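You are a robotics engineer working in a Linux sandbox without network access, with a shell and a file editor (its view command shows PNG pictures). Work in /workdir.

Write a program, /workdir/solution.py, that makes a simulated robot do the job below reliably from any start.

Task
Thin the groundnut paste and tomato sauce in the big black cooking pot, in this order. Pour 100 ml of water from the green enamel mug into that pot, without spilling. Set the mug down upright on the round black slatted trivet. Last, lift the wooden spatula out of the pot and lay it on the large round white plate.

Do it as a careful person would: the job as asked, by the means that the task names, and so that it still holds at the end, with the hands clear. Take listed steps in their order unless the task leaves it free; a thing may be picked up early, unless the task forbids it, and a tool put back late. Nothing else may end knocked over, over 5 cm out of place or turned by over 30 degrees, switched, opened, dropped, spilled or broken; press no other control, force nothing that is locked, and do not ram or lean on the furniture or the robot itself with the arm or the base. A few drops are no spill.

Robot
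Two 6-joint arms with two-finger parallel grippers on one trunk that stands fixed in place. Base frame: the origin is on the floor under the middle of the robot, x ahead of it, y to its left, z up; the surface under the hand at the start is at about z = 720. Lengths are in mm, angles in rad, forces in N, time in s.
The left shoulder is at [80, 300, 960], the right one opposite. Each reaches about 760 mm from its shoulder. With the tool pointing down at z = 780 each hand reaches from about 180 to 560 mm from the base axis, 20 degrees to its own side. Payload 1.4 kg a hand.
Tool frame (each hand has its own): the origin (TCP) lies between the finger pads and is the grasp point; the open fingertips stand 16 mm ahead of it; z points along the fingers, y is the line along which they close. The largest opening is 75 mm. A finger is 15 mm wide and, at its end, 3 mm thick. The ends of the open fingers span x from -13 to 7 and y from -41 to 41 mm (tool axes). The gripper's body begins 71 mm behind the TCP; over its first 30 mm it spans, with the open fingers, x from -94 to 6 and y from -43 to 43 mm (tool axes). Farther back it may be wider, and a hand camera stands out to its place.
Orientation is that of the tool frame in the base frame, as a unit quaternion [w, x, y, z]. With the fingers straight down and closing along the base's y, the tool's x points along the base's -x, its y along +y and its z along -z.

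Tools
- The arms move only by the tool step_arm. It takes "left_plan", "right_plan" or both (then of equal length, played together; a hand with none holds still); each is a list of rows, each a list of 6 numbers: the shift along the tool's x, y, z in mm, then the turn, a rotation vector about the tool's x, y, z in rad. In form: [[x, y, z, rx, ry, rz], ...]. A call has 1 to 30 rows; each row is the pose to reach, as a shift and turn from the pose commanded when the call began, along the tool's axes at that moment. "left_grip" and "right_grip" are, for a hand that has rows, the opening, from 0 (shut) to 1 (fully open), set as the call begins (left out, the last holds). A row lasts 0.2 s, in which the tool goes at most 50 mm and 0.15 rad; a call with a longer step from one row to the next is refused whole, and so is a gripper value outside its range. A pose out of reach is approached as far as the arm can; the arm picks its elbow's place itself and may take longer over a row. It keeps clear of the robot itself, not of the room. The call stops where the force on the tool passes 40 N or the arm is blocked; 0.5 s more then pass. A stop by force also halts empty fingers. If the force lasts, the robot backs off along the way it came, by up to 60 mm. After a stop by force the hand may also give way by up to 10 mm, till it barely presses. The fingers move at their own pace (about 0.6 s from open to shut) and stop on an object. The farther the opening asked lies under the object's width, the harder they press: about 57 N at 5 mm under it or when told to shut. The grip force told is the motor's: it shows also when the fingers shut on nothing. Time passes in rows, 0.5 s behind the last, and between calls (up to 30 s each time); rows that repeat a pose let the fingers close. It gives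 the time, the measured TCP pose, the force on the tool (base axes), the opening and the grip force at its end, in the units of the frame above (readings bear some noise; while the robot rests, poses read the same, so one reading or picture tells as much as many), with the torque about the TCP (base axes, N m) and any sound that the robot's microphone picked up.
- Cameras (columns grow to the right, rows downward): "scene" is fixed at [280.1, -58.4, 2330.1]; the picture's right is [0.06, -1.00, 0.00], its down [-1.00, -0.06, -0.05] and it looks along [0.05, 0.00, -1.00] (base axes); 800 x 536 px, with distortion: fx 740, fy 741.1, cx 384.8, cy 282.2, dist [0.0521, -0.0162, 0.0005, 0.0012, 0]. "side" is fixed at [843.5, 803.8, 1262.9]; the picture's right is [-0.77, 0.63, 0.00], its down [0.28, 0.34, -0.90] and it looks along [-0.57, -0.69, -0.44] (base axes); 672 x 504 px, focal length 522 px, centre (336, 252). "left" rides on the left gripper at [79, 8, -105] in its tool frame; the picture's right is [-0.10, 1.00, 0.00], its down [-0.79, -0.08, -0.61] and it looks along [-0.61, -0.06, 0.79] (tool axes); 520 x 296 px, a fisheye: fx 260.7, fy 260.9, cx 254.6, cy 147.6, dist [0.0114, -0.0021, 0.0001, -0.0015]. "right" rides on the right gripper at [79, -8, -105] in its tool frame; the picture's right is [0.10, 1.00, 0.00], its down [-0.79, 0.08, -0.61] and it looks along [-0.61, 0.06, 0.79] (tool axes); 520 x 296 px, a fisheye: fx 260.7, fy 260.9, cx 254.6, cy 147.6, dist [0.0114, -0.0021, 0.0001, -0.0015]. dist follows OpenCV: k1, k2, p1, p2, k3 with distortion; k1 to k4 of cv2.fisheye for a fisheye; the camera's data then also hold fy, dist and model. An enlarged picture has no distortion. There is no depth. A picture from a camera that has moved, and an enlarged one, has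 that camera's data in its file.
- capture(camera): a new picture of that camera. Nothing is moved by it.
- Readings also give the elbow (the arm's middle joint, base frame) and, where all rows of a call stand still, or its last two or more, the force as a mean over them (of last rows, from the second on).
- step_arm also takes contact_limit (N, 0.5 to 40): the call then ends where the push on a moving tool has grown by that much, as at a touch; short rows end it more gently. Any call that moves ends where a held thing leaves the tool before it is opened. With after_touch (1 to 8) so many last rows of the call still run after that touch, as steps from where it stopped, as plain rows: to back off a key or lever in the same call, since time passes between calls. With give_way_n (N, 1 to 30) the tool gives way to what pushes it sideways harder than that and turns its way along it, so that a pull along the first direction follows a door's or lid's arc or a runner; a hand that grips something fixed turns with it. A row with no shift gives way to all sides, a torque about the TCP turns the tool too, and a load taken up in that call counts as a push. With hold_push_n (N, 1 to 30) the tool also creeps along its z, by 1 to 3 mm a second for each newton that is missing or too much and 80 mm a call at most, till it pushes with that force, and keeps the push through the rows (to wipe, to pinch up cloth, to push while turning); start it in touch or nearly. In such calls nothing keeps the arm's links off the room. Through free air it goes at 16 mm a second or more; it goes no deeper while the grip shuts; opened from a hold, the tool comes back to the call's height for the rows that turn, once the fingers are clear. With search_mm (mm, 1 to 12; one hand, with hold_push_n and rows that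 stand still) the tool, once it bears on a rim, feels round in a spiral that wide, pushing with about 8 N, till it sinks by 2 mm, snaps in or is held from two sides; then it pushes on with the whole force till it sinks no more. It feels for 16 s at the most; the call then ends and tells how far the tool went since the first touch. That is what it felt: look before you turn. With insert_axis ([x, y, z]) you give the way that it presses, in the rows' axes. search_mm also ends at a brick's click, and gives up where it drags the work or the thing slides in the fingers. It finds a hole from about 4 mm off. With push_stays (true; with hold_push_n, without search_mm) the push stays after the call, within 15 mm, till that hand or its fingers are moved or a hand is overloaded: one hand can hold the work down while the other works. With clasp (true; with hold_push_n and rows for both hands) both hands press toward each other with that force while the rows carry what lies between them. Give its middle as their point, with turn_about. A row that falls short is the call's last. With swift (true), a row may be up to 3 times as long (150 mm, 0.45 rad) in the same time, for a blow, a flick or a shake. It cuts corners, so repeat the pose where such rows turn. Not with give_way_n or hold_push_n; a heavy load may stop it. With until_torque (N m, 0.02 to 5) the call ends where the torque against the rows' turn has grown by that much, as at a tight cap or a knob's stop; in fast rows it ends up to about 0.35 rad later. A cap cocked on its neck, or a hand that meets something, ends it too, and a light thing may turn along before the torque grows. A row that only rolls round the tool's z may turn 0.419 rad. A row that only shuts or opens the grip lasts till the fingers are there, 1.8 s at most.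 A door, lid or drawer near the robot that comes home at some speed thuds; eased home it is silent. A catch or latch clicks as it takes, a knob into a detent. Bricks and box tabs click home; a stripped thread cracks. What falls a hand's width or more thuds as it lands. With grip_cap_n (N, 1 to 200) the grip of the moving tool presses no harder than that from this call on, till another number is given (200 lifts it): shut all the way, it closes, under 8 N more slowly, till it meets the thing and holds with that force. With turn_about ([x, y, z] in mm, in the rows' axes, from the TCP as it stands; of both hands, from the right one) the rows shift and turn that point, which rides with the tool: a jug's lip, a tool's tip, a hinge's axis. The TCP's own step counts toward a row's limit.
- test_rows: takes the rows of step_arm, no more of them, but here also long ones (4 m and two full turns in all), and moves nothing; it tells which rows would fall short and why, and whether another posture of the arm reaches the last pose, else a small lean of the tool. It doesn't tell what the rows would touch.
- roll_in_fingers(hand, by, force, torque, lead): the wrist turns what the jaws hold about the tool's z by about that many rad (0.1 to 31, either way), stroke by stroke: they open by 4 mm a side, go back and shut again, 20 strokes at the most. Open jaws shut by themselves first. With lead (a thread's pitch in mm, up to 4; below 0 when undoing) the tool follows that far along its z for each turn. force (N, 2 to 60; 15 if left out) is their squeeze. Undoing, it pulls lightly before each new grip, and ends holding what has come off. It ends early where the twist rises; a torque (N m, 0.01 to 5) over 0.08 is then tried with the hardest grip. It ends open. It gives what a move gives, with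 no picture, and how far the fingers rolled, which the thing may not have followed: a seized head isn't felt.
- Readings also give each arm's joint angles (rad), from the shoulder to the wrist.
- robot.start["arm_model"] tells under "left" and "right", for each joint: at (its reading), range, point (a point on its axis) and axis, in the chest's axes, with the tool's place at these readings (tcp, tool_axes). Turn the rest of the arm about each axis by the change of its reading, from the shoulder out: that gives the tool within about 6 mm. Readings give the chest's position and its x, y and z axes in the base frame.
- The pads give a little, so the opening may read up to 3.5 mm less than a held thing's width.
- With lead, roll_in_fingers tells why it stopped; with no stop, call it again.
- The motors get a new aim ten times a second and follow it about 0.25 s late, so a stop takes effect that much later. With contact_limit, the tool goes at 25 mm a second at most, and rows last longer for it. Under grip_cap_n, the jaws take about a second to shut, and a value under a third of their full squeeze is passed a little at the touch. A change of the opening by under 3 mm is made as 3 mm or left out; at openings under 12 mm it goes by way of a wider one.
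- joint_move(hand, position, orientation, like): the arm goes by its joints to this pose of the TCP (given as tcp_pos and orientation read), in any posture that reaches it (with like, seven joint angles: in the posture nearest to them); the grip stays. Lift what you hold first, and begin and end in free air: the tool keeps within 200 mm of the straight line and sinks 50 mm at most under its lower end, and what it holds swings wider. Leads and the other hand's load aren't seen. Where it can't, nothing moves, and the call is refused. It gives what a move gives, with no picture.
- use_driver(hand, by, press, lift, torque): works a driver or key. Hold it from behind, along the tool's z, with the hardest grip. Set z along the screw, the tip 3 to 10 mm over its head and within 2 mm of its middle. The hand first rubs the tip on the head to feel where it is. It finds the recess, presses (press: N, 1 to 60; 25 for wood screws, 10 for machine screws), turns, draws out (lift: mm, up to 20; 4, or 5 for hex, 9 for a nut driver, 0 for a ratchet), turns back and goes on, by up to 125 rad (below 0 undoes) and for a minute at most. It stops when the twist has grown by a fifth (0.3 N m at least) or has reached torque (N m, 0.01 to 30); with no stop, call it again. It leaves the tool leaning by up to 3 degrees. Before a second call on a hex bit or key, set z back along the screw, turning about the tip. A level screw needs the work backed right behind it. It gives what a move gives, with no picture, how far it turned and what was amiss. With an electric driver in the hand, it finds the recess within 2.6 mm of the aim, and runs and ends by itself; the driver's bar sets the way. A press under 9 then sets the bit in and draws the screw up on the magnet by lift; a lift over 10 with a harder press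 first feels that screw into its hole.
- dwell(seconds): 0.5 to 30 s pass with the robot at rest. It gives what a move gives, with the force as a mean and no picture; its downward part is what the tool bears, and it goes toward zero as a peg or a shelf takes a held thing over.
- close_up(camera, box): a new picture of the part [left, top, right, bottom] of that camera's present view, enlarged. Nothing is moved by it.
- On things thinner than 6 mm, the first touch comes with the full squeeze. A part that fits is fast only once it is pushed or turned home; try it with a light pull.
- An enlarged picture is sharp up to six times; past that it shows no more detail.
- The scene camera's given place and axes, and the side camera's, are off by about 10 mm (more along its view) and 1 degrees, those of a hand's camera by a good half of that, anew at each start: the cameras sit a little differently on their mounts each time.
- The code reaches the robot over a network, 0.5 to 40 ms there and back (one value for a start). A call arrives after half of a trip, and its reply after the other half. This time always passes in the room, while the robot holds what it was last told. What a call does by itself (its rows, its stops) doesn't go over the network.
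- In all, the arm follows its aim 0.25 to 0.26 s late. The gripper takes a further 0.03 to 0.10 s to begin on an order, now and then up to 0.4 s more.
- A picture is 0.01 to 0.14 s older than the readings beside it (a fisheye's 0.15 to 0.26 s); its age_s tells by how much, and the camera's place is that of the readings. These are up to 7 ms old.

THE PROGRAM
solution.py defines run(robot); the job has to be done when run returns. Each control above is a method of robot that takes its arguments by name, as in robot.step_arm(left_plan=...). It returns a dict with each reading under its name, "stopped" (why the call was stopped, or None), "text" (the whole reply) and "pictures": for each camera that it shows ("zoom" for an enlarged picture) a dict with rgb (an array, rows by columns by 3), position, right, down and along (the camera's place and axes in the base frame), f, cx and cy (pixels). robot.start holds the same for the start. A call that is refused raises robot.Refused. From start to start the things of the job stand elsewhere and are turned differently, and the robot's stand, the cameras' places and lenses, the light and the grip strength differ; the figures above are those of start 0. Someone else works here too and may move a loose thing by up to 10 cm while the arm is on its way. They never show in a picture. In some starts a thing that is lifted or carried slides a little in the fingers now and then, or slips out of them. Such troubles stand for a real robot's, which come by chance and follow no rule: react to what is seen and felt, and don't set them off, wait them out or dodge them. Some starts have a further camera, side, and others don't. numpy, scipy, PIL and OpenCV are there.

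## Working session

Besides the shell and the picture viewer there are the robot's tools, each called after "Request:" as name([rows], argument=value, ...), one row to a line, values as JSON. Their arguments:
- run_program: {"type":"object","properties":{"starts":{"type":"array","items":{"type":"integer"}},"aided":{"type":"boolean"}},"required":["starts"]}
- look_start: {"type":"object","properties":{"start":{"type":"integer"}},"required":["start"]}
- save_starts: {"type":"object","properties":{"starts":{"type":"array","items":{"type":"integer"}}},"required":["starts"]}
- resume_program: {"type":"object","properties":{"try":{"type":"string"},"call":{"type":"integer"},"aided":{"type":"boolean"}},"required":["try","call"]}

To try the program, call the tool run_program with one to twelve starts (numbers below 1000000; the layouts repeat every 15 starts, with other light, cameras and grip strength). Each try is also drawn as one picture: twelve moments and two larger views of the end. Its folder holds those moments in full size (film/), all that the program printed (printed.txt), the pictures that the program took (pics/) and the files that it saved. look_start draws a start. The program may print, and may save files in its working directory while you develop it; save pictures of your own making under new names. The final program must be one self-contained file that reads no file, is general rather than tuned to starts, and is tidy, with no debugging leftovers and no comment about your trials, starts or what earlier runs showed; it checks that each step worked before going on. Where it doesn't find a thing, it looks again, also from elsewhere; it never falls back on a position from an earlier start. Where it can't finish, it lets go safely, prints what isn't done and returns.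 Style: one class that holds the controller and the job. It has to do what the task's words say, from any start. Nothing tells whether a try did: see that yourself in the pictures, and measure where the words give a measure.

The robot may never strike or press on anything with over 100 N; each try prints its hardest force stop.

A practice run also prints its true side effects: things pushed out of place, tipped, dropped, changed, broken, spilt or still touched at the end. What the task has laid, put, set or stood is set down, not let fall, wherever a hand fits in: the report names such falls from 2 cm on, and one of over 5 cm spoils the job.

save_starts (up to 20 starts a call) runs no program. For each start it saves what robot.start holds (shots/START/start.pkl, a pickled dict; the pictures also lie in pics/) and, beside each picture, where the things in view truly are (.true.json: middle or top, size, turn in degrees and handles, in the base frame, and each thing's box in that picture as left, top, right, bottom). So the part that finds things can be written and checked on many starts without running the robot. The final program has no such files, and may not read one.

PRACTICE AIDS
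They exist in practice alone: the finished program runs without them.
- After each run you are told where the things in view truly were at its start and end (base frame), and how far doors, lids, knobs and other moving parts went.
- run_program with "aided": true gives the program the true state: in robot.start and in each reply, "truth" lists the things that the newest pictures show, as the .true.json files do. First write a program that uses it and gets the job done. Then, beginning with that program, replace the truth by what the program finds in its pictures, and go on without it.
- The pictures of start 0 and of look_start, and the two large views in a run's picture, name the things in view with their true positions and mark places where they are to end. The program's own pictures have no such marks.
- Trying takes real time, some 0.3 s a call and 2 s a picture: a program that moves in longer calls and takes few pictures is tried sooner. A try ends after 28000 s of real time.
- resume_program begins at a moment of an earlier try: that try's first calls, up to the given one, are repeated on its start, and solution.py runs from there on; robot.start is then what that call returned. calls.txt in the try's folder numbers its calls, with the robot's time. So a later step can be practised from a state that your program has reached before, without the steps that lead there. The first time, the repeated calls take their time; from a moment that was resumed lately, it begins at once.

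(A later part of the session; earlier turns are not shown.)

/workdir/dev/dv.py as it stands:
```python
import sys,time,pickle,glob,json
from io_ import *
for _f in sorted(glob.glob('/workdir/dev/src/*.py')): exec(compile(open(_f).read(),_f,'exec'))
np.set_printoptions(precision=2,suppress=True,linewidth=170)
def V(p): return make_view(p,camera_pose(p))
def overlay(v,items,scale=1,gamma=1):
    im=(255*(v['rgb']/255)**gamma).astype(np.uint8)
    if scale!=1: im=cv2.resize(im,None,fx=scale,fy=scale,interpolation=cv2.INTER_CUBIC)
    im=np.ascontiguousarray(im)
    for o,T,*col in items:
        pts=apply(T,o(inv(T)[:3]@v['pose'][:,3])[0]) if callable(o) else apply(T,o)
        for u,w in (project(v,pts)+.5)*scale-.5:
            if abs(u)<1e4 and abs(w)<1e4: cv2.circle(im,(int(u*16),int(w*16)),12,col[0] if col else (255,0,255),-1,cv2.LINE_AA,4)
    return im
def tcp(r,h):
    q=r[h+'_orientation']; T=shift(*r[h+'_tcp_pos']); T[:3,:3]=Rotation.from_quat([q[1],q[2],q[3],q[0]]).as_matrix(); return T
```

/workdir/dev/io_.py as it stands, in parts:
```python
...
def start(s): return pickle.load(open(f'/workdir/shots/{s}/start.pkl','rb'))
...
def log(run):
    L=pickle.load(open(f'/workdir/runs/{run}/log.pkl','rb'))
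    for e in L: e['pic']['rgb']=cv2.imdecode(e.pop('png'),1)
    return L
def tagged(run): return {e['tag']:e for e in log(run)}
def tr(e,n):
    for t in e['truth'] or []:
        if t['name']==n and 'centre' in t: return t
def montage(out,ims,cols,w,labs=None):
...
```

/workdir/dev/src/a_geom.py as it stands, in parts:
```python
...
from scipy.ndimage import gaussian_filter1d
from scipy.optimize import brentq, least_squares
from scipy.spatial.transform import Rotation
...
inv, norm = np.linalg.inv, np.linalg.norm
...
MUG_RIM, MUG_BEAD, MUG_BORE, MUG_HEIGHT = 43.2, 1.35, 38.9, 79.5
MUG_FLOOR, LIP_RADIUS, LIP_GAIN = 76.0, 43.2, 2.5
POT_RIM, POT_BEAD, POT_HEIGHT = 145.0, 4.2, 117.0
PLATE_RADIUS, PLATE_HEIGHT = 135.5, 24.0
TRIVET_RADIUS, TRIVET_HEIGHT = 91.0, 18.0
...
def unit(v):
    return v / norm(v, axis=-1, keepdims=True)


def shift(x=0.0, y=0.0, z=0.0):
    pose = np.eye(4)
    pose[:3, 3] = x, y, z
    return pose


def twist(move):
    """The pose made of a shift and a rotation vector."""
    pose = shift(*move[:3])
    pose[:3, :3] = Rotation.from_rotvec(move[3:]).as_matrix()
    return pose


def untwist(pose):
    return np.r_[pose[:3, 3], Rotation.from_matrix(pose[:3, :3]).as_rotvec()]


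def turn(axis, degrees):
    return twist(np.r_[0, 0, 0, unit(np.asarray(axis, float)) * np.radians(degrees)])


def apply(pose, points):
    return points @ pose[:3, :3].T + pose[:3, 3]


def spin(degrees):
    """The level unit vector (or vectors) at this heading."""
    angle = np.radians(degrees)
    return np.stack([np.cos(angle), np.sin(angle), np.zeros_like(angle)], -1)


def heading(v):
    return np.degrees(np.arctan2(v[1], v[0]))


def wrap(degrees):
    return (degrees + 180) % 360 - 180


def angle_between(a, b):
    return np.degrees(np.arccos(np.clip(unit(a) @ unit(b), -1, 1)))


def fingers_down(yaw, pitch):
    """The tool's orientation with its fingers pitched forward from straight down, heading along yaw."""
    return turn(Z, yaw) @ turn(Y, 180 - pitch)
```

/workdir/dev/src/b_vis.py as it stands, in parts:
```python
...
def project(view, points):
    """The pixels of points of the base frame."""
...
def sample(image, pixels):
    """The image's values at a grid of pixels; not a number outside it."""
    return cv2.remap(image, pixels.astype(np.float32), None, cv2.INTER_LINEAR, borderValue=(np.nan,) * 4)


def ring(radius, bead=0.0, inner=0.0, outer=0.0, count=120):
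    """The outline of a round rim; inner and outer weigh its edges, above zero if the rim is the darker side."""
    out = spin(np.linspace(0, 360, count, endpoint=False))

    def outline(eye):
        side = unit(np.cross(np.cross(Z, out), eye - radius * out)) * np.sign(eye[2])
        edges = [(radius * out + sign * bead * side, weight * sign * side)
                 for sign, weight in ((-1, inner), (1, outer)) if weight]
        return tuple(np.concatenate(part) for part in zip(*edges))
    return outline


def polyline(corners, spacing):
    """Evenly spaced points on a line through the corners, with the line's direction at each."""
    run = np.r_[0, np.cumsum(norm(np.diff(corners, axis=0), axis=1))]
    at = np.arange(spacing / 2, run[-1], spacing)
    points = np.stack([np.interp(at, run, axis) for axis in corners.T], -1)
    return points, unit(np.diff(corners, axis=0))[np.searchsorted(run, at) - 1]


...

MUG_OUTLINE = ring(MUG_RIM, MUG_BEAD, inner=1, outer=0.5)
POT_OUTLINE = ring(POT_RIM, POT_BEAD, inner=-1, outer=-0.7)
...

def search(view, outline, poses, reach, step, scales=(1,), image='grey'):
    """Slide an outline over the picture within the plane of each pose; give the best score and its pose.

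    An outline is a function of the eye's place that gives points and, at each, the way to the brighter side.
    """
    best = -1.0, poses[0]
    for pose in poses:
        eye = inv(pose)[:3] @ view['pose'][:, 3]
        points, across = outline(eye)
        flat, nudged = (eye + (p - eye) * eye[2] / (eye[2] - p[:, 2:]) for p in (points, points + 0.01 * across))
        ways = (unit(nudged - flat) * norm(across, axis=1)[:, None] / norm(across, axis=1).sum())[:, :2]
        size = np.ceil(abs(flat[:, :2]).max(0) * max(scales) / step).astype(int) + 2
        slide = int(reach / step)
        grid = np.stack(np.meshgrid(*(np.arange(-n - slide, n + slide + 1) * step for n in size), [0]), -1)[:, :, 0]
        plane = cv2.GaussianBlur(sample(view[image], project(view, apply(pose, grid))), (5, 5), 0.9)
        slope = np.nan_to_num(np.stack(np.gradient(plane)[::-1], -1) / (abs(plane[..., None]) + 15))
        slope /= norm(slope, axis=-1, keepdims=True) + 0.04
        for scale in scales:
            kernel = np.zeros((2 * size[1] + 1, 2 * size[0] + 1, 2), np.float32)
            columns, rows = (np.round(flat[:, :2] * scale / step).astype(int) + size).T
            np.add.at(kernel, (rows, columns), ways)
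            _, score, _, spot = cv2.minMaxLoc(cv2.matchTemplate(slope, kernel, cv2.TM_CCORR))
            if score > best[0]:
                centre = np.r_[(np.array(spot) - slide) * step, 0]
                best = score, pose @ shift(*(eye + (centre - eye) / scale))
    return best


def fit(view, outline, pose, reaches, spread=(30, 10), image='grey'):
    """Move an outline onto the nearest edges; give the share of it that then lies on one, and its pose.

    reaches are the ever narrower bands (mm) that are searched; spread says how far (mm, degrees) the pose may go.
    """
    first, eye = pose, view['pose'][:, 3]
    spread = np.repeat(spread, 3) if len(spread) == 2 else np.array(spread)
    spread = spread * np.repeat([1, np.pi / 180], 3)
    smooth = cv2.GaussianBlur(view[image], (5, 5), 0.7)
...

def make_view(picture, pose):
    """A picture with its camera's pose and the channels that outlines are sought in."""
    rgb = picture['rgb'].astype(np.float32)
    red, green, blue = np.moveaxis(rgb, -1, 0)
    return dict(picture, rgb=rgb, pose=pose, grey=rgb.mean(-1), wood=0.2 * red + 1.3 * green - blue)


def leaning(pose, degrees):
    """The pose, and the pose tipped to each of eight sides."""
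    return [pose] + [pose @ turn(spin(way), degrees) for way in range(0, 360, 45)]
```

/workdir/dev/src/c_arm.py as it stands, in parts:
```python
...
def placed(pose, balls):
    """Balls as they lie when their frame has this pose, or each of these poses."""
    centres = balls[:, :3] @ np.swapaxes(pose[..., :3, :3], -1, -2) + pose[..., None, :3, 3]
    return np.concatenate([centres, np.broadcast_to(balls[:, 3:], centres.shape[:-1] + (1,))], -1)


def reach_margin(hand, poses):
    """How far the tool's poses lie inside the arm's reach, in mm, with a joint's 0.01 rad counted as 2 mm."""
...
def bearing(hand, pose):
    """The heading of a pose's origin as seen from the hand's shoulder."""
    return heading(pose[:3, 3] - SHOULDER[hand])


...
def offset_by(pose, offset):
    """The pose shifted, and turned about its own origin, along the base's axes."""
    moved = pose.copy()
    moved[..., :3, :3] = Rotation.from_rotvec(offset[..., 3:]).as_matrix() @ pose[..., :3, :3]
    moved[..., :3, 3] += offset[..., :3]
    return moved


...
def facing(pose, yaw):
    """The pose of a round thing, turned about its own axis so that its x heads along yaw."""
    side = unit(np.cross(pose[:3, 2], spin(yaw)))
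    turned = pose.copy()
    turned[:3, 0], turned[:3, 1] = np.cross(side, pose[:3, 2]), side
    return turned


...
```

View /workdir/view/a.png

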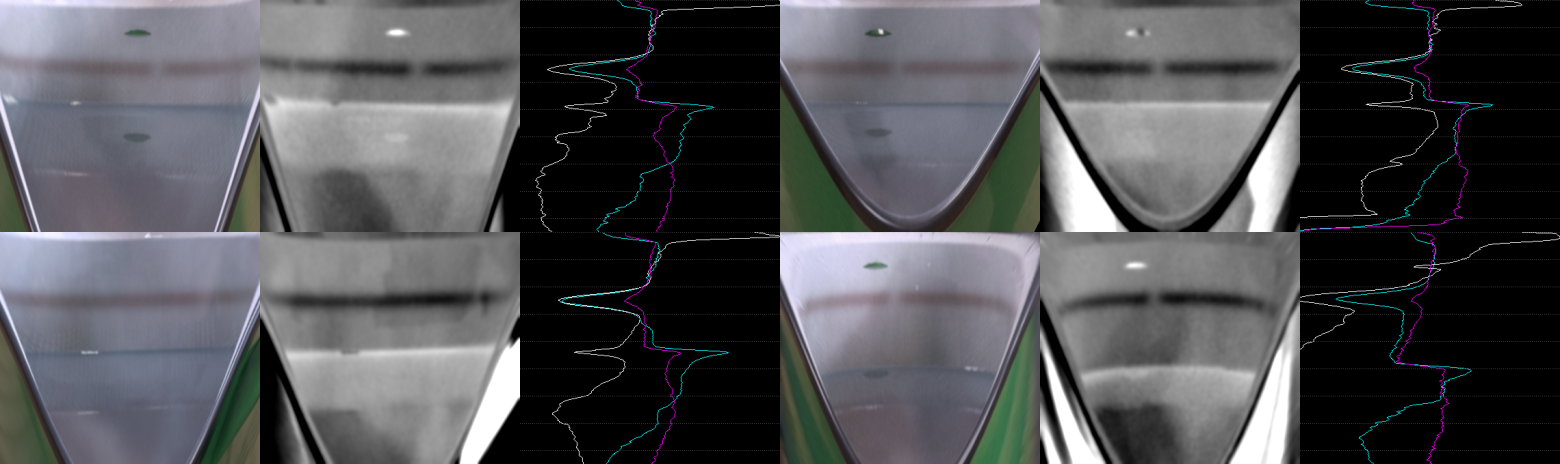

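View /workdir/view/b.png

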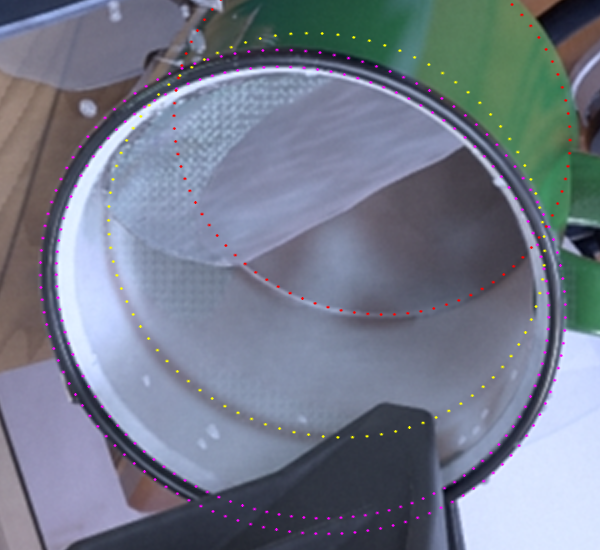

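```bash
cd /workdir/dev; cat > t_fit.py <<'E'
from dv import *
ims=[]
for r,k in (('004_start0','pre_z'),('004_start0','after_z'),('004_start0','look_z')):
    e=tagged(r)[k]; v=V(e['pic']); m=tr(e,'enamel mug'); c0=np.array(m['centre'])+[0,0,39]-16*spin(m['yaw'])
    s,T=search(v,MUG_OUTLINE,leaning(shift(*c0),4),50,1.,np.arange(.85,1.16,.025)); print(k,T[:3,3]-c0,np.degrees(T[:2,2]))
    for re in (2.5,1.5,.8,.6,.6,.6):
        f,T=fit(v,MUG_OUTLINE,T,(re,),(30,10)); print('   ',re,round(f,2),T[:3,3]-c0,np.degrees(T[:2,2]))
    ims.append(overlay(v,[(MUG_OUTLINE,T)],2,.7)[100:850,150:900])
montage('a.png',ims[:2],2,750)
E
python t_fit.py
```

```text
pre_z [ 0.36  0.94 -2.09] [ 0. -4.]
    2.5 0.98 [-0.06  0.34 -1.04] [ 0.45 -2.4 ]
    1.5 0.89 [-0.82 -0.13 -0.04] [ 1.15 -1.86]
    0.8 0.76 [-1.3  -0.43  0.55] [ 1.42 -1.53]
    0.6 0.63 [-1.12 -0.05 -0.  ] [ 0.71 -1.77]
    0.6 0.66 [-1.05 -0.13  0.12] [ 1.01 -1.63]
    0.6 0.64 [-0.78 -0.02  0.02] [ 1.14 -1.62]
after_z [1. 5. 0.] [0. 0.]
    2.5 0.93 [ 2.21  4.29 -0.89] [-0.77 -0.82]
    1.5 0.82 [ 2.23  4.26 -0.84] [-0.68 -1.  ]
    0.8 0.8 [-1.06  6.48  3.23] [-0.04 -0.85]
    0.6 0.51 [-1.98  6.94  3.32] [-0.78 -1.01]
    0.6 0.5 [-2.99  7.25  4.08] [-1.28 -1.08]
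    0.6 0.37 [-0.8   6.12  1.29] [-1.21 -0.69]
look_z [-1.07  2.58 -3.43] [ 0. -4.]
    2.5 0.92 [-1.11  2.86 -2.65] [ 0.97 -1.85]
    1.5 0.91 [-1.43  2.51 -2.19] [ 1.01 -2.52]
    0.8 0.9 [-1.36  2.53 -2.23] [ 0.96 -2.53]
    0.6 0.85 [-1.16  2.63 -2.46] [ 0.97 -2.36]
    0.6 0.89 [-1.23  2.6  -2.36] [ 0.97 -2.44]
    0.6 0.9 [-1.08  2.7  -2.54] [ 0.94 -2.22]
```

View /workdir/view/a.png

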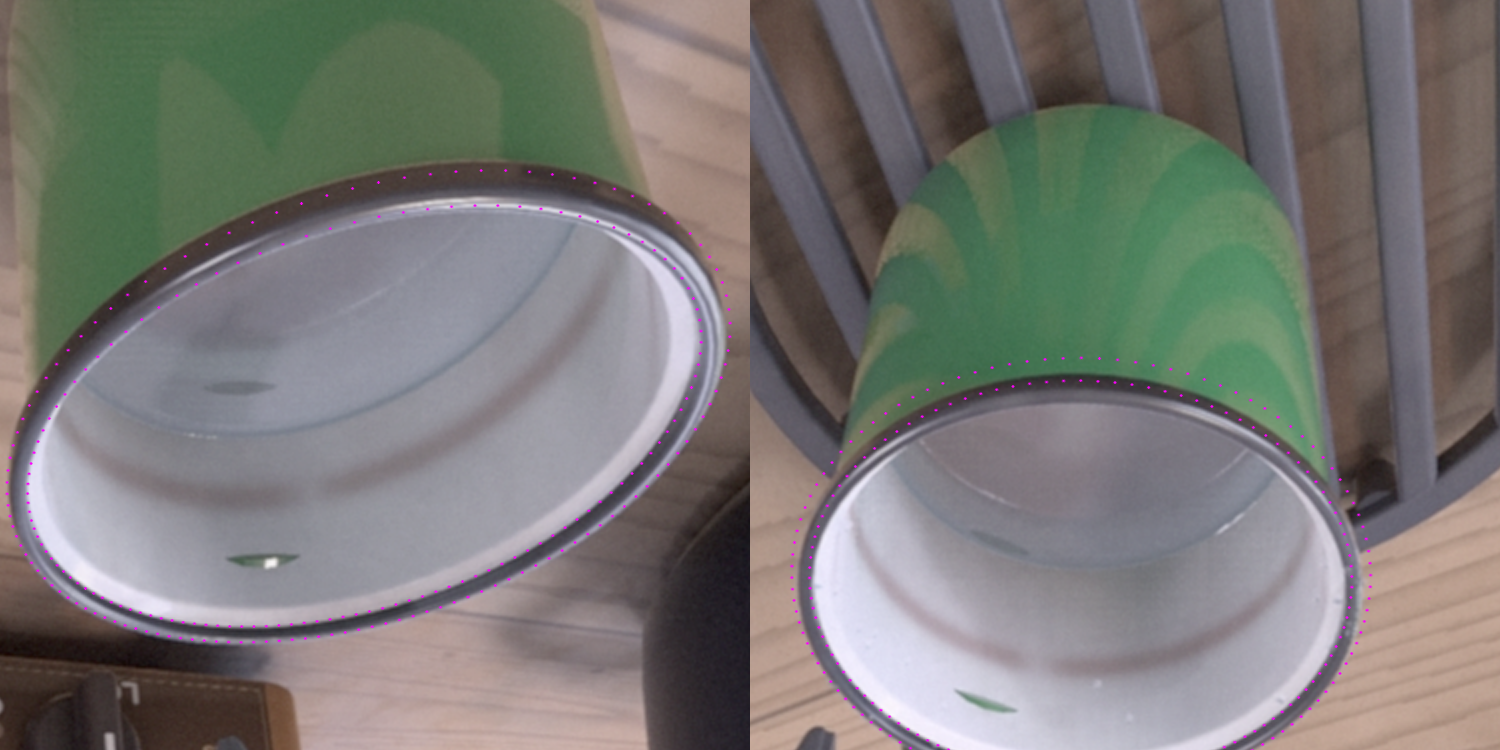

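```bash
cd /workdir/dev; python - <<'E'
s=open('src/b_vis.py').read()
a=s.index("def fit(view"); b=s.index("def make_view")
s=s[:a]+'''def nearest_edges(image, pixels, normals, band):
    """How far along its normal each pixel lies from an edge that brightens that way, and how clear that edge is."""
    offsets = np.arange(-band - 1, band + 1.1, 0.5)
    profiles = sample(image, pixels[:, None] + offsets[:, None] * normals[:, None])
    rise = np.nan_to_num(np.gradient(profiles, axis=1) / (abs(profiles).mean(1, keepdims=True) + 15))
    peaks = rise[:, 1:-1] * (rise[:, 1:-1] >= rise[:, :-2]) * (rise[:, 1:-1] > rise[:, 2:])
    rows, index = np.arange(len(rise)), (peaks * np.exp(-0.5 * (offsets[1:-1] / band) ** 2)).argmax(1)
    before, top, after = (rise[rows, index + k] for k in range(3))
    finer = np.clip((before - after) / np.minimum(before - 2 * top + after, -1e-9), -2, 2) / 4
    return offsets[index + 1] + finer, np.clip(peaks[rows, index] / 0.04, 0, 1)


def fit(view, outline, pose, bands, spread, image='grey'):
    """Move an outline onto the nearest edges; give the share of it that then lies on one, and its pose.

    bands are the ever narrower reaches (mm) of the search; spread says how far the pose may go, in mm along
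    its axes and in degrees about them.
    """
    first = pose
    spread = np.array(spread) * np.repeat([1, np.pi / 180], 3)
    smooth = cv2.GaussianBlur(view[image], (5, 5), 0.7)
    for band in np.repeat(bands, 2):
        points, across = outline(inv(pose)[:3] @ view['pose'][:, 3])
        pixels = project(view, apply(pose, points))
        normals = (project(view, apply(pose, points + 0.01 * unit(across))) - pixels) * 100
        band, normals = max(2.0, band * np.median(norm(normals, axis=1))), unit(normals)
        gaps, clarity = nearest_edges(smooth, pixels, normals, band)
        effect = np.stack([((project(view, apply(pose @ twist(nudge), points)) - pixels) * normals).sum(1)
                           for nudge in np.diag(spread) * 1e-4], -1) * 1e4
        strain, tolerance, move = untwist(inv(first) @ pose) / spread, max(0.4, band / 5), np.zeros(6)
        for _ in range(10):
            weight = norm(across, axis=1) * clarity / (tolerance ** 2 + (gaps - effect @ move) ** 2)
            move = np.linalg.solve((effect.T * weight) @ effect + np.eye(6), (effect.T * weight) @ gaps - strain)
        pose = pose @ twist(move * spread)
    on_edge = (clarity > 0.2) & (abs(gaps - effect @ move) < 2.5 * tolerance)
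    return np.average(on_edge, weights=norm(across, axis=1)), pose


'''+s[b:]
open('src/b_vis.py','w').write(s)
E
sed -i 's/brentq, least_squares/brentq/' src/a_geom.py; sed -i 's/^import sys,time/from scipy.optimize import least_squares\nimport sys,time/' dv.py
cat > t_fit.py <<'E'
from dv import *
ims=[]
for r,k in (('004_start0','pre_z'),('004_start0','after_z'),('004_start0','look_z'),('004_start11','look_z'),('004_start11','pre_z')):
    e=tagged(r)[k]; v=V(e['pic']); m=tr(e,'enamel mug'); c0=np.array(m['centre'])+[0,0,39]-16*spin(m['yaw'])
    s,T=search(v,MUG_OUTLINE,leaning(shift(*c0),4),50,1.,np.arange(.85,1.16,.025)); print(k,T[:3,3]-c0,np.degrees(T[:2,2]))
    for re in (1.5,.8,.6,.6):
        f,T=fit(v,MUG_OUTLINE,T,(re,),(30,30,30,10,10,.1)); print('   ',re,round(f,2),T[:3,3]-c0,np.degrees(T[:2,2]))
    T=facing(T,heading(T[:3,3]-v['pose'][:3,3])); eye=inv(T)[:3]@v['pose'][:,3]
    out=spin(np.arange(-180,180,.25)); side=unit(np.cross(np.cross(Z,out),eye-MUG_RIM*out))
    g=MUG_RIM*out+np.arange(-5,5,.0625)[:,None,None]*side
    im=np.nan_to_num(sample(v['rgb'],project(v,apply(T,g)))); im=255*(im/255)**.7
    for o in(-MUG_BEAD,MUG_BEAD): im[int((o+5)*16),::6]=(255,0,0)
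    ims.append(im)
montage('a.png',ims,1,1440)
E
python t_fit.py
```

```text
pre_z [ 0.36  0.94 -2.09] [ 0. -4.]
    1.5 0.88 [-0.11  0.28 -1.  ] [ 0.28 -2.36]
    0.8 0.76 [-0.24  0.16 -0.88] [ 0.29 -2.37]
    0.6 0.69 [-0.23  0.17 -0.88] [ 0.27 -2.39]
    0.6 0.69 [-0.21  0.17 -0.89] [ 0.28 -2.42]
after_z [1. 5. 0.] [0. 0.]
    1.5 0.8 [ 1.95  4.49 -1.11] [-1.24 -0.42]
    0.8 0.71 [ 1.55  4.66 -0.76] [-1.22 -0.58]
    0.6 0.68 [ 1.47  4.69 -0.68] [-1.22 -0.65]
    0.6 0.68 [ 1.45  4.65 -0.68] [-1.24 -0.7 ]
look_z [-1.07  2.58 -3.43] [ 0. -4.]
    1.5 0.92 [-1.14  2.95 -2.49] [ 1.11 -1.55]
    0.8 0.92 [-1.02  2.99 -2.6 ] [ 1.06 -1.53]
    0.6 0.89 [-0.97  3.   -2.65] [ 1.04 -1.54]
    0.6 0.9 [-0.96  3.   -2.67] [ 1.03 -1.53]
look_z [-1.16  3.98  3.42] [0. 0.]
    1.5 0.85 [1.1  5.58 1.27] [-1.3  -1.11]
    0.8 0.82 [0.96 5.51 1.41] [-1.29 -1.12]
    0.6 0.8 [0.92 5.49 1.44] [-1.3 -1.1]
    0.6 0.8 [0.91 5.49 1.46] [-1.3 -1.1]
pre_z [3.99 2.99 0.35] [-2.83 -2.83]
    1.5 0.88 [1.24 1.24 2.65] [-1.35 -1.14]
    0.8 0.68 [1.38 1.33 2.68] [-1.27 -1.09]
    0.6 0.65 [1.39 1.34 2.68] [-1.27 -1.08]
    0.6 0.65 [1.41 1.36 2.69] [-1.26 -1.06]
```

View /workdir/view/a.png

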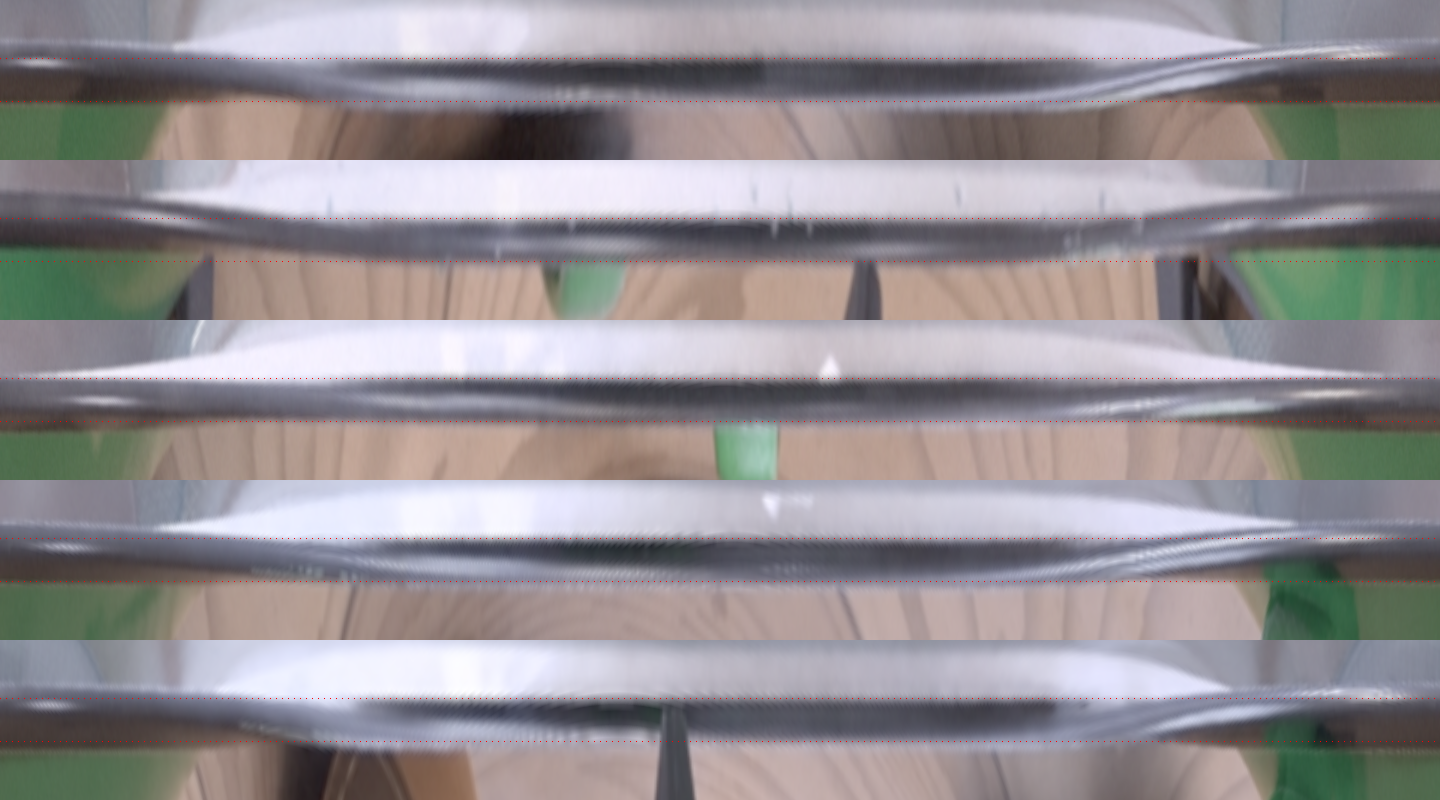

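```bash
cd /workdir/dev; python - <<'E'
s=open('src/b_vis.py').read()
a=s.index("def ring("); b=s.index("def polyline")
s=s[:a]+'''def ring(radius, bead, inner, outer):
    """The outline of a round rim.

    inner and outer weigh its two edges, each on the far and on the near side; above zero if the rim is darker.
    """
    out = spin(np.arange(0, 360, 3))

    def outline(eye):
        sight = unit(eye - radius * out)
        side = unit(np.cross(np.cross(Z, out), sight)) * np.sign(eye[2])
        near = (sight * out).sum(1, keepdims=True) > 0.35
        edges = [(radius * out + sign * bead * side, np.where(near, weights[1], weights[0]) * sign * side)
                 for sign, weights in ((-1, inner), (1, outer)) if weights]
        return tuple(np.concatenate(part) for part in zip(*edges))
    return outline


'''+s[b:]
a=s.index("MUG_OUTLINE ="); b=s.index("def search")
s=s[:a]+'''# Each outline, with the channel of the picture in which it shows best.
OUTLINES = {
    'mug': (ring(MUG_RIM, MUG_BEAD, (1, 0.1), (0.15, 1)), 'enamel'),
    'pot': (ring(POT_RIM, POT_BEAD, (-1, -0.7), (-0.3, -1)), 'steel'),
    'plate': (ring(PLATE_RADIUS, 0, None, (-1, -1)), 'steel'),
    'trivet': (ring(TRIVET_RADIUS, 0, None, (1, 0.5)), 'red'),
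    'spatula': (spatula_outline, 'wood'),
    'fingers': (finger_outline, 'red'),
}


'''+s[b:]
s=s.replace("def search(view, outline, poses, reach, step, scales=(1,), image='grey'):","def search(view, thing, poses, reach, step, scales=(1,)):")
s=s.replace("    best = -1.0, poses[0]\n","    outline, image = OUTLINES[thing]\n    best = -1.0, poses[0]\n")
s=s.replace("def fit(view, outline, pose, bands, spread, image='grey'):","def fit(view, thing, pose, bands, spread):")
s=s.replace("    first = pose\n","    first, (outline, image) = pose, OUTLINES[thing]\n")
s=s.replace("return dict(picture, rgb=rgb, pose=pose, grey=rgb.mean(-1), wood=0.2 * red + 1.3 * green - blue)","""return dict(picture, rgb=rgb, pose=pose, red=red, steel=blue, wood=0.2 * red + 1.3 * green - blue,
                enamel=rgb.mean(-1) + 4 * np.maximum(green - np.maximum(red, blue) - 2, 0))""")
open('src/b_vis.py','w').write(s)
s=open('dv.py').read()
s=s.replace("        pts=apply(T,o(","        if isinstance(o,str): o=OUTLINES[o][0]\n        pts=apply(T,o(")
s+='''
def strip(v,T,R,bead,span):
    T=facing(T,heading(T[:3,3]-v['pose'][:3,3])); eye=inv(T)[:3]@v['pose'][:,3]
    out=spin(np.arange(-180,180,.25)); side=unit(np.cross(np.cross(Z,out),eye-R*out))
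    g=R*out+np.linspace(-span,span,100)[:,None,None]*side
    im=np.nan_to_num(sample(v['rgb'],project(v,apply(T,g)))); im=255*(im/255)**.7
    for o in(-bead,bead): im[int((o+span)*49.5/span+.5),::6]=(255,0,0)
    return im
'''
open('dv.py','w').write(s)
E
sed -i 's/^MUG_RIM.*/MUG_RIM, MUG_BEAD, MUG_BORE, MUG_HEIGHT = 43.2, 1.45, 38.9, 78.5/' src/a_geom.py
cat > t_fit.py <<'E'
from dv import *
ims=[]
for r,k in (('004_start0','pre_z'),('004_start0','after_z'),('004_start0','look_z'),('004_start11','look_z'),('004_start11','pre_z'),('004_start0','at')):
    e=tagged(r)[k]; v=V(e['pic']); m=tr(e,'enamel mug'); c0=np.array(m['centre'])+[0,0,39]-16*spin(m['yaw'])
    s,T=search(v,'mug',leaning(shift(*c0),4),50,1.,np.arange(.85,1.16,.025))
    f,T=fit(v,'mug',T,(2,1,.6),(30,30,30,10,10,.1)); print(k,round(s,2),round(f,2),T[:3,3]-c0,np.degrees(T[:2,2]))
    ims.append(strip(v,T,MUG_RIM,MUG_BEAD,4))
for r,k in (('004_start0','obs'),('004_start0','obs_pot'),('004_start11','obs'),('004_start11','obs_pot'),('004_start0','sp_look'),('004_start0','pour_l')):
    e=tagged(r)[k]; v=V(e['pic']); m=tr(e,'black cooking pot'); c0=np.r_[m['centre'][:2],837]
    s,T=search(v,'pot',leaning(shift(*c0),4),60,3.,np.arange(.85,1.16,.025))
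    f,T=fit(v,'pot',T,(6,3,2),(30,30,30,10,10,.1)); print(k,round(s,2),round(f,2),T[:3,3]-c0,np.degrees(T[:2,2]))
    if k!='obs': ims.append(strip(v,T,POT_RIM,POT_BEAD,12))
montage('a.png',ims,1,1440)
E
python t_fit.py
```

```text
pre_z 0.72 0.83 [-0.51 -0.02 -0.65] [ 0.16 -2.45]
after_z 0.8 0.89 [ 1.94  4.28 -0.54] [-0.68 -1.25]
look_z 0.82 0.86 [-1.57  2.85 -2.4 ] [ 0.46 -1.76]
look_z 0.76 0.84 [0.72 5.2  1.79] [-1.12 -1.37]
pre_z 0.69 0.76 [0.81 0.8  2.91] [-1.45 -1.4 ]
at 0.47 0.66 [-2.05 -0.99 -1.12] [ 0.43 -2.59]
obs 0.74 0.86 [ -5.41 -10.2  -13.1 ] [4.72 0.14]
obs_pot 0.73 0.75 [ -4.73 -10.47 -11.54] [4.61 0.51]
obs 0.72 0.85 [ 7.63 -4.07  9.79] [-1.1   1.03]
obs_pot 0.69 0.77 [ 8.09 -4.19 11.37] [-1.18  1.24]
sp_look 0.39 0.39 [ -0.64  15.55 -16.27] [3.86 0.32]
pour_l 0.69 0.85 [ -4.65  -9.34 -12.98] [4.79 0.27]
```

View /workdir/view/a.png

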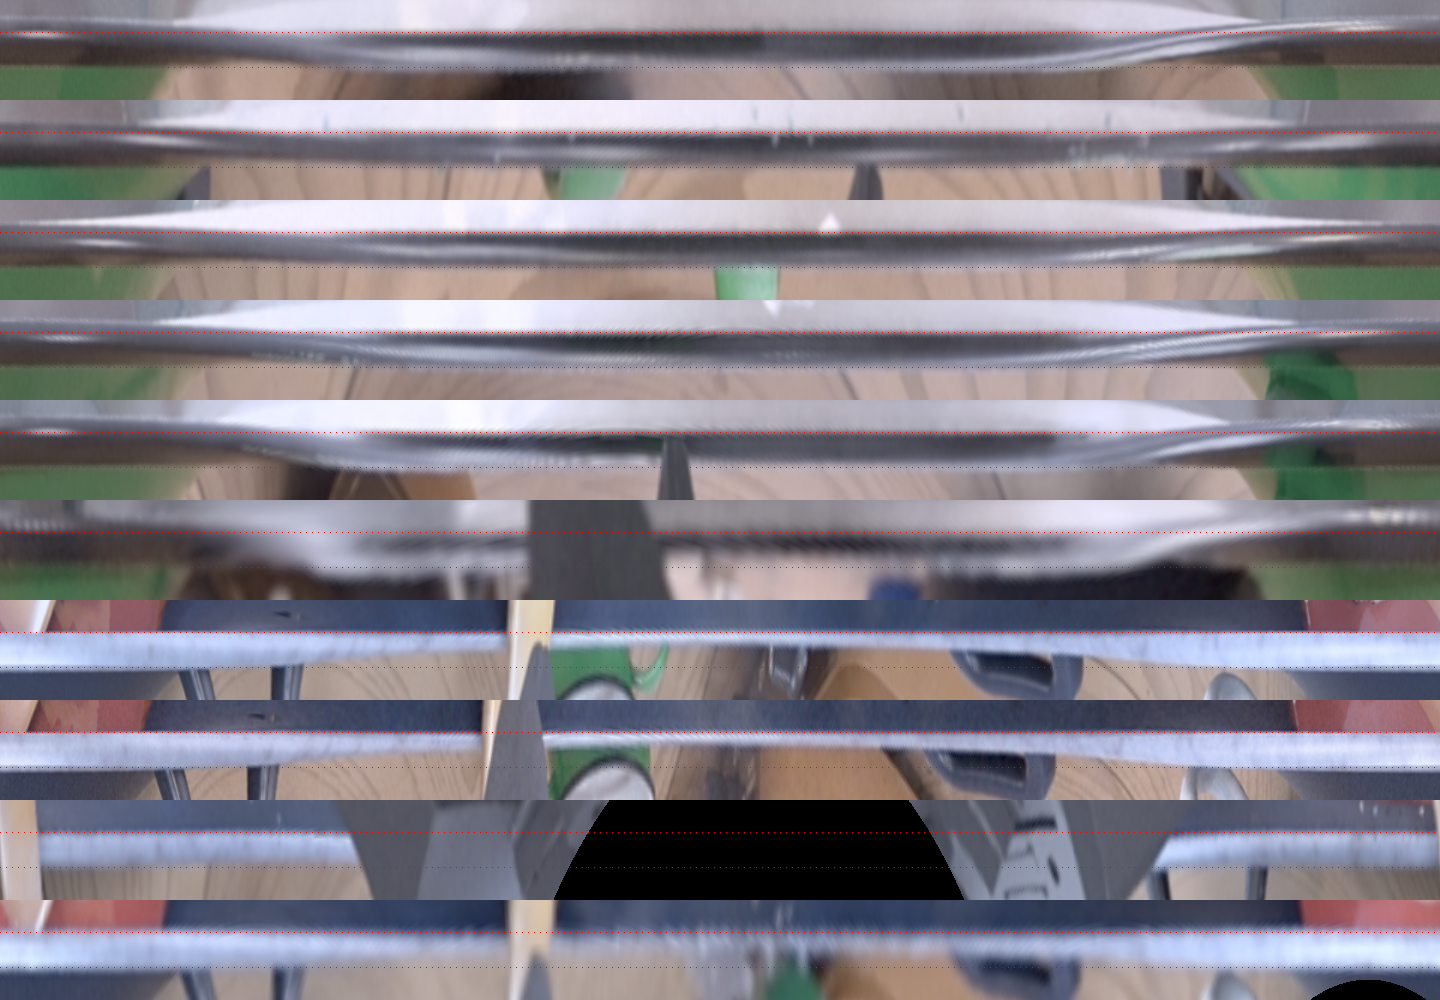

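```bash
cd /workdir/dev; sed -i "s/    'pot': (ring.*/    'pot': (ring(POT_BORE + 0.7, 0.7, (-1, -1), None), 'steel'),/" src/b_vis.py; sed -i 's/^POT_RIM.*/POT_BORE, POT_HEIGHT = 141.0, 118.5/' src/a_geom.py
cat >> src/b_vis.py <<'E'


def greenness(rgb):
    return (rgb[..., 1] - np.maximum(rgb[..., 0], rgb[..., 2])) / (rgb[..., 1] + 20)


def handle_heading(view, mug):
    """Which way the mug's handle points, from a picture taken high above it."""
    ways = np.arange(360)
    grid = np.arange(56, 72, 2)[:, None, None] * spin(ways) - 22 * Z
    green = np.nan_to_num(greenness(sample(view['rgb'], project(view, mug[:3, 3] + grid)))) > 0.06
    share = gaussian_filter1d(green.mean(0), 3, mode='wrap')
    return share.max(), wrap(ways[(share - gaussian_filter1d(share, 20, mode='wrap')).argmax()])


def water_depth(view, mug):
    """How far below the rim the water meets the far wall, which is bluer under it; with the step's clearness."""
    mug = facing(mug, heading(mug[:3, 3] - view['pose'][:3, 3]))
    eye = inv(mug)[:3] @ view['pose'][:, 3]
    depths = np.arange(10, MUG_FLOOR, 0.2)
    wall = MUG_BORE * spin(np.arange(-55, 55.1, 0.5)) - depths[:, None, None] * Z
    passage = eye + (wall - eye) * eye[2] / (eye[2] - wall[..., 2:])
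    colour = np.log(sample(view['rgb'], project(view, apply(mug, wall))) + 5)
    colour[norm(passage, axis=-1) > MUG_BORE - 1] = np.nan
    seen = np.isfinite(colour[..., 0]).sum(1) > 60
    depths, colour = depths[seen], colour[seen]
    change = np.diff(colour @ [-1, 0.3, 0.7], axis=0)
    tint = np.r_[0, np.cumsum(np.nanmean(np.clip(change, -0.05, 0.05), axis=1))]
    return depths, tint
E
cat > t_plan.py <<'E'
from dv import *
GRIP=shift(0,-40.5,-11)@turn(X,9)@fingers_down(0,35)
def gaps(balls,pot,spat):
    c,r=balls[...,:3],balls[...,3]
    off=c-pot[:3,3]
    potgap=np.hypot(norm(off[...,:2],axis=-1)-145,np.maximum(off[...,2],0))-5
    sp=(norm(c[...,None,:]-spat[:,:3],axis=-1)-spat[:,3]).min(-1)
    beam=norm(c-np.clip(c,*BEAM),axis=-1)
    return (np.minimum(np.minimum(potgap,sp),beam)-r).min(-1)
def pourpose(lip,way,spout,tilt):
    return shift(*lip)@shift(z=25+82*np.cos(np.radians(tilt)))@turn(Z,way)@turn(Y,tilt)@shift(-MUG_RIM)@turn(Z,-spout)
def sag(T):
    a=spin(bearing('right',T)); return offset_by(T,np.r_[8*a+26*Z,np.cross(a,Z)*.07])
for pxy in((480,18),(430,16),(530,38),(480,114),(480,148),(480,187),(480,204),(530,204),(480,280),(560,230)):
    pot=shift(*pxy,838.5); S=shift(pxy[0]-60,pxy[1]-73,816)@turn(Z,64)@turn(Y,34); sb=placed(S,SPATULA_BALLS); t=time.time(); out=[]
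    az=bearing('right',pot)
    for dw,spout,u,w in itertools.product((85,100,115,130,145),(90,105,120,135),(-15,0,15,30),(-60,-40,-20,0,20,40,60)):
        way=az+dw; e=spin(way); lip=pot[:3,3]+u*e+w*np.cross(e,Z)
        Ms=np.array([pourpose(lip,way,spout,t_) for t_ in(25,45,60,76)]); Ts=Ms@GRIP
        rm=reach_margin('right',np.array([sag(T) for T in Ts])).min()
        g=min(gaps(placed(Ts,HAND_BALLS),pot,sb).min(),gaps(placed(Ms,MUG_BALLS),pot,sb).min())
        wet=lip+np.array([-80,-40,0,25,50])[:,None]*e
        inside=POT_BORE-norm((wet-pot[:3,3])[:,:2],axis=1).max()
        miss=(norm((wet[2:,None]-sb[:,:3])[...,:2],axis=-1)-sb[:,3]).min()
        cost=3*max(0,25-rm)+3*max(0,20-g)+2*max(0,50-inside)+.5*max(0,35-miss)+.1*abs(spout-105)+.05*abs(dw-100)
        out.append((cost,dw,spout,u,w,rm,g,inside,miss,way))
    out.sort(); print(pxy,round(az),round(time.time()-t,1)); [print('    ',np.round(o,0)) for o in out[:2]]
E
python t_plan.py
```

```text
(480, 18) 37 0.4
     [ 10.  85. 105.  15.  60.  40.  51.  53.  16. 122.]
     [ 11. 100. 105.  15.  60.  48.  51.  53.  13. 137.]
(430, 16) 40 0.4
     [ 11.  85. 105.  15.  60.  56.  51.  53.  15. 125.]
     [ 11. 100. 105.  15.  60. 103.  51.  53.  13. 140.]
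(530, 38) 36 0.4
     [ 11.  85. 105.  15. -60.  50.  34.  53.  15. 121.]
     [ 12.  85.  90.  15. -60.  74.  35.  53.  15. 121.]
(480, 114) 45 0.5
     [ 11. 100. 105.  30. -40. 104.  41.  52.  13. 145.]
     [ 12. 130. 105.  30. -20.  51.  35.  59.  13. 175.]
(480, 148) 47 0.4
     [ 12. 100. 105.  30. -40.  73.  35.  52.  11. 147.]
     [ 14. 100. 120.  30. -40.  92.  25.  52.  11. 147.]
(480, 187) 49 0.5
     [ 17.  85. 120.   0. -40.  34.  34.  52.   6. 134.]
     [ 18.  85. 105.  15. -60.  45.  41.  53.   1. 134.]
(480, 204) 50 0.5
     [ 20.  85. 120.  15. -60.  38.  42.  53.  -0. 135.]
     [ 26. 100. 135.  30. -40.  53.  17.  52.   8. 150.]
(530, 204) 47 0.4
     [ 37. 100. 135.  30. -60.  29.  28.  41.   3. 147.]
     [ 46. 100. 135.  15. -60.  27.  13.  53.  -9. 147.]
(480, 280) 54 0.4
     [197. 130. 135.  30. -60. -21.  14.  41.  -6. 184.]
     [215. 100. 135.  30. -60. -20.   6.  41.  -2. 154.]
(560, 230) 47 0.4
     [241. 100. 135.  30. -60. -43.  29.  41.   4. 147.]
     [255. 100. 135.  15. -60. -46.  14.  53.  -9. 147.]
```

```bash
cd /workdir/dev; cat > t_obs2.py <<'E'
exec(open('t_plan.py').read().split('for pxy in')[0])
st=start(0); v=V(st['pictures']['left']); mount=inv(tcp(st,'left'))@v['pose']
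def visible(view,pts,shut=True):
    u,w=project(view,pts).T
    return (u>15)&(u<505)&(w>12)&(w<235)&(w<100+1.3*abs(u-255))
cases=[((480,18),122,105,15,60),((530,38),121,105,15,-60),((480,114),145,105,30,-40),((480,148),147,105,30,-40),((480,204),135,120,15,-60),((430,136),140,105,15,60)]
R={}
for pxy,way,spout,u,w in cases:
    pot=shift(*pxy,838.5); e=spin(way); lip=pot[:3,3]+u*e+w*np.cross(e,Z)
    Ms=np.array([pourpose(lip,way,spout,t_) for t_ in(25,45,60,76)]); other=placed(Ms@GRIP,HAND_BALLS).reshape(-1,4)
    rims=apply(Ms[0],44*spin(np.arange(0,360,30))); rims=np.r_[rims,apply(Ms[3],44*spin(np.arange(0,360,30)))]; potrim=apply(pot,141*spin(np.arange(0,360,10)))
    c=Ms[2][:3,3]; out=[]
    for da,dist,z,dyaw,pitch,roll in itertools.product((30,45,60),(300,360),(1000,1040),range(-30,91,15),range(15,91,15),range(-90,91,30)):
        eye=np.r_[(c+dist*spin(way-da))[:2],z]
        T=fingers_down(way-da+180+dyaw,pitch)@turn(Z,roll); T[:3,3]=eye-T[:3,:3]@mount[:3,3]
        rm=reach_margin('left',T)
        if rm<20: continue
        vv=dict(v,pose=T@mount)
        if not visible(vv,rims).all(): continue
        b=placed(T,np.r_[HAND_BALLS,[[0,0,0,20]]]); gap=(norm(b[:,None,:3]-other[:,:3],axis=-1)-b[:,None,3]-other[:,3]).min(); low=(b[:,2]-b[:,3]).min()
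        pv=visible(vv,potrim).mean()
        if gap>50 and low>880 and pv>.6: R.setdefault((da,dist,z,dyaw,pitch,roll),[]).append((pxy,round(rm),round(gap),round(low),round(pv,2),round(angle_between(eye-c,Ms[2][:3,2]))))
L=sorted(R.items(),key=lambda kv:(-len(kv[1]),-min(x[4] for x in kv[1])))
for k,x in L[:14]: print(k,len(x),[y[1:] for y in x])
for da in(45,60):
  for k,x in [l for l in L if l[0][0]==da][:5]: print(k,len(x),[y[1:] for y in x])
E
time python t_obs2.py | sed 's/np.float..//g'
```

```text
(30, 360, 1000, 30, 45, 0) 6 [(40, 92, 962, (0.92), 35), (124, 92, 962, (0.83), 35), (175, 92, 962, (0.94), 35), (166, 92, 962, (0.94), 35), (110, 108, 962, (0.83), 35), (119, 92, 962, (0.92), 35)]
(45, 360, 1040, 45, 75, 60) 6 [(87, 94, 1004, (1.0), 44), (98, 94, 1004, (0.78), 44), (110, 94, 1004, (0.86), 44), (114, 94, 1004, (0.86), 44), (35, 111, 1004, (0.78), 44), (63, 94, 1004, (1.0), 44)]
(30, 360, 1000, 45, 60, 30) 6 [(161, 77, 967, (0.75), 35), (173, 77, 967, (0.78), 35), (119, 77, 967, (0.92), 35), (121, 77, 967, (0.89), 35), (138, 91, 967, (0.81), 35), (149, 77, 967, (0.75), 35)]
(30, 360, 1040, 45, 75, 60) 6 [(136, 53, 1004, (1.0), 31), (150, 53, 1004, (0.75), 31), (68, 53, 1004, (0.83), 31), (68, 53, 1004, (0.86), 31), (98, 68, 1004, (0.78), 31), (115, 53, 1004, (1.0), 31)]
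(45, 360, 1000, 45, 60, 30) 6 [(56, 122, 967, (0.78), 47), (136, 122, 967, (0.75), 47), (159, 122, 967, (0.86), 47), (149, 122, 967, (0.86), 47), (110, 137, 967, (0.78), 47), (120, 122, 967, (0.78), 47)]
(30, 360, 1040, 45, 60, 30) 6 [(161, 80, 1007, (0.72), 31), (173, 80, 1007, (0.67), 31), (150, 80, 1007, (0.75), 31), (152, 80, 1007, (0.75), 31), (138, 97, 1007, (0.67), 31), (149, 80, 1007, (0.69), 31)]
(30, 360, 1000, 30, 60, 30) 6 [(122, 67, 967, (1.0), 35), (131, 67, 967, (0.64), 35), (122, 67, 967, (0.69), 35), (127, 67, 967, (0.69), 35), (74, 79, 967, (0.64), 35), (100, 67, 967, (1.0), 35)]
(30, 300, 1000, 30, 45, 0) 6 [(56, 58, 962, (0.61), 34), (143, 58, 962, (0.67), 34), (196, 58, 962, (0.72), 34), (192, 58, 962, (0.72), 34), (143, 75, 962, (0.67), 34), (150, 58, 962, (0.61), 34)]
(30, 360, 1040, 60, 45, 30) 6 [(103, 101, 992, (0.61), 31), (184, 101, 992, (0.86), 31), (186, 101, 992, (0.86), 31), (185, 101, 992, (0.86), 31), (181, 117, 992, (0.86), 31), (186, 101, 992, (0.61), 31)]
(60, 360, 1040, 60, 75, 60) 6 [(72, 120, 1004, (0.61), 57), (114, 120, 1004, (0.67), 57), (145, 120, 1004, (0.72), 57), (134, 120, 1004, (0.72), 57), (85, 134, 1004, (0.69), 57), (93, 120, 1004, (0.61), 57)]
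(30, 360, 1040, 45, 45, 30) 5 [(119, 77, 992, (1.0), 31), (166, 77, 992, (1.0), 31), (178, 77, 992, (1.0), 31), (178, 77, 992, (1.0), 31), (158, 77, 992, (1.0), 31)]
(30, 360, 1040, 30, 30, 0) 5 [(55, 92, 969, (0.86), 31), (117, 92, 969, (0.83), 31), (111, 92, 969, (0.83), 31), (71, 108, 969, (0.86), 31), (74, 92, 969, (1.0), 31)]
(30, 300, 1040, 30, 30, 0) 5 [(57, 60, 969, (0.72), 30), (129, 60, 969, (0.78), 30), (125, 60, 969, (0.81), 30), (90, 77, 969, (0.72), 30), (92, 60, 969, (1.0), 30)]
(45, 300, 1040, 45, 45, 30) 5 [(85, 79, 992, (0.69), 42), (185, 79, 992, (0.78), 42), (179, 79, 992, (0.75), 42), (133, 95, 992, (0.72), 42), (138, 79, 992, (0.83), 42)]
(45, 360, 1040, 45, 75, 60) 6 [(87, 94, 1004, (1.0), 44), (98, 94, 1004, (0.78), 44), (110, 94, 1004, (0.86), 44), (114, 94, 1004, (0.86), 44), (35, 111, 1004, (0.78), 44), (63, 94, 1004, (1.0), 44)]
(45, 360, 1000, 45, 60, 30) 6 [(56, 122, 967, (0.78), 47), (136, 122, 967, (0.75), 47), (159, 122, 967, (0.86), 47), (149, 122, 967, (0.86), 47), (110, 137, 967, (0.78), 47), (120, 122, 967, (0.78), 47)]
(45, 300, 1040, 45, 45, 30) 5 [(85, 79, 992, (0.69), 42), (185, 79, 992, (0.78), 42), (179, 79, 992, (0.75), 42), (133, 95, 992, (0.72), 42), (138, 79, 992, (0.83), 42)]
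(45, 360, 1040, 60, 45, 30) 5 [(50, 145, 992, (0.81), 44), (191, 145, 992, (0.83), 44), (187, 145, 992, (0.83), 44), (146, 161, 992, (0.81), 44), (148, 145, 992, (0.64), 44)]
(45, 360, 1000, 30, 45, 0) 4 [(131, 137, 962, (0.86), 47), (121, 137, 962, (0.86), 47), (38, 153, 962, (0.81), 47), (42, 137, 962, (1.0), 47)]
(60, 360, 1040, 60, 75, 60) 6 [(72, 120, 1004, (0.61), 57), (114, 120, 1004, (0.67), 57), (145, 120, 1004, (0.72), 57), (134, 120, 1004, (0.72), 57), (85, 134, 1004, (0.69), 57), (93, 120, 1004, (0.61), 57)]
(60, 360, 1040, 60, 45, 30) 4 [(155, 167, 992, (0.81), 57), (150, 167, 992, (0.78), 57), (48, 183, 992, (0.75), 57), (27, 167, 992, (0.67), 57)]
(60, 360, 1000, 45, 60, 30) 4 [(126, 163, 967, (0.83), 60), (120, 163, 967, (0.86), 60), (46, 175, 967, (0.64), 60), (63, 163, 967, (0.86), 60)]
(60, 360, 1040, 45, 75, 60) 3 [(31, 136, 1004, (0.69), 57), (82, 136, 1004, (0.83), 57), (64, 136, 1004, (0.83), 57)]
(60, 360, 1040, 45, 60, 30) 3 [(126, 164, 1007, (0.61), 57), (120, 164, 1007, (0.61), 57), (33, 164, 1007, (0.81), 57)]
real	0m5.678s
user	0m5.767s
sys	0m0.065s
```

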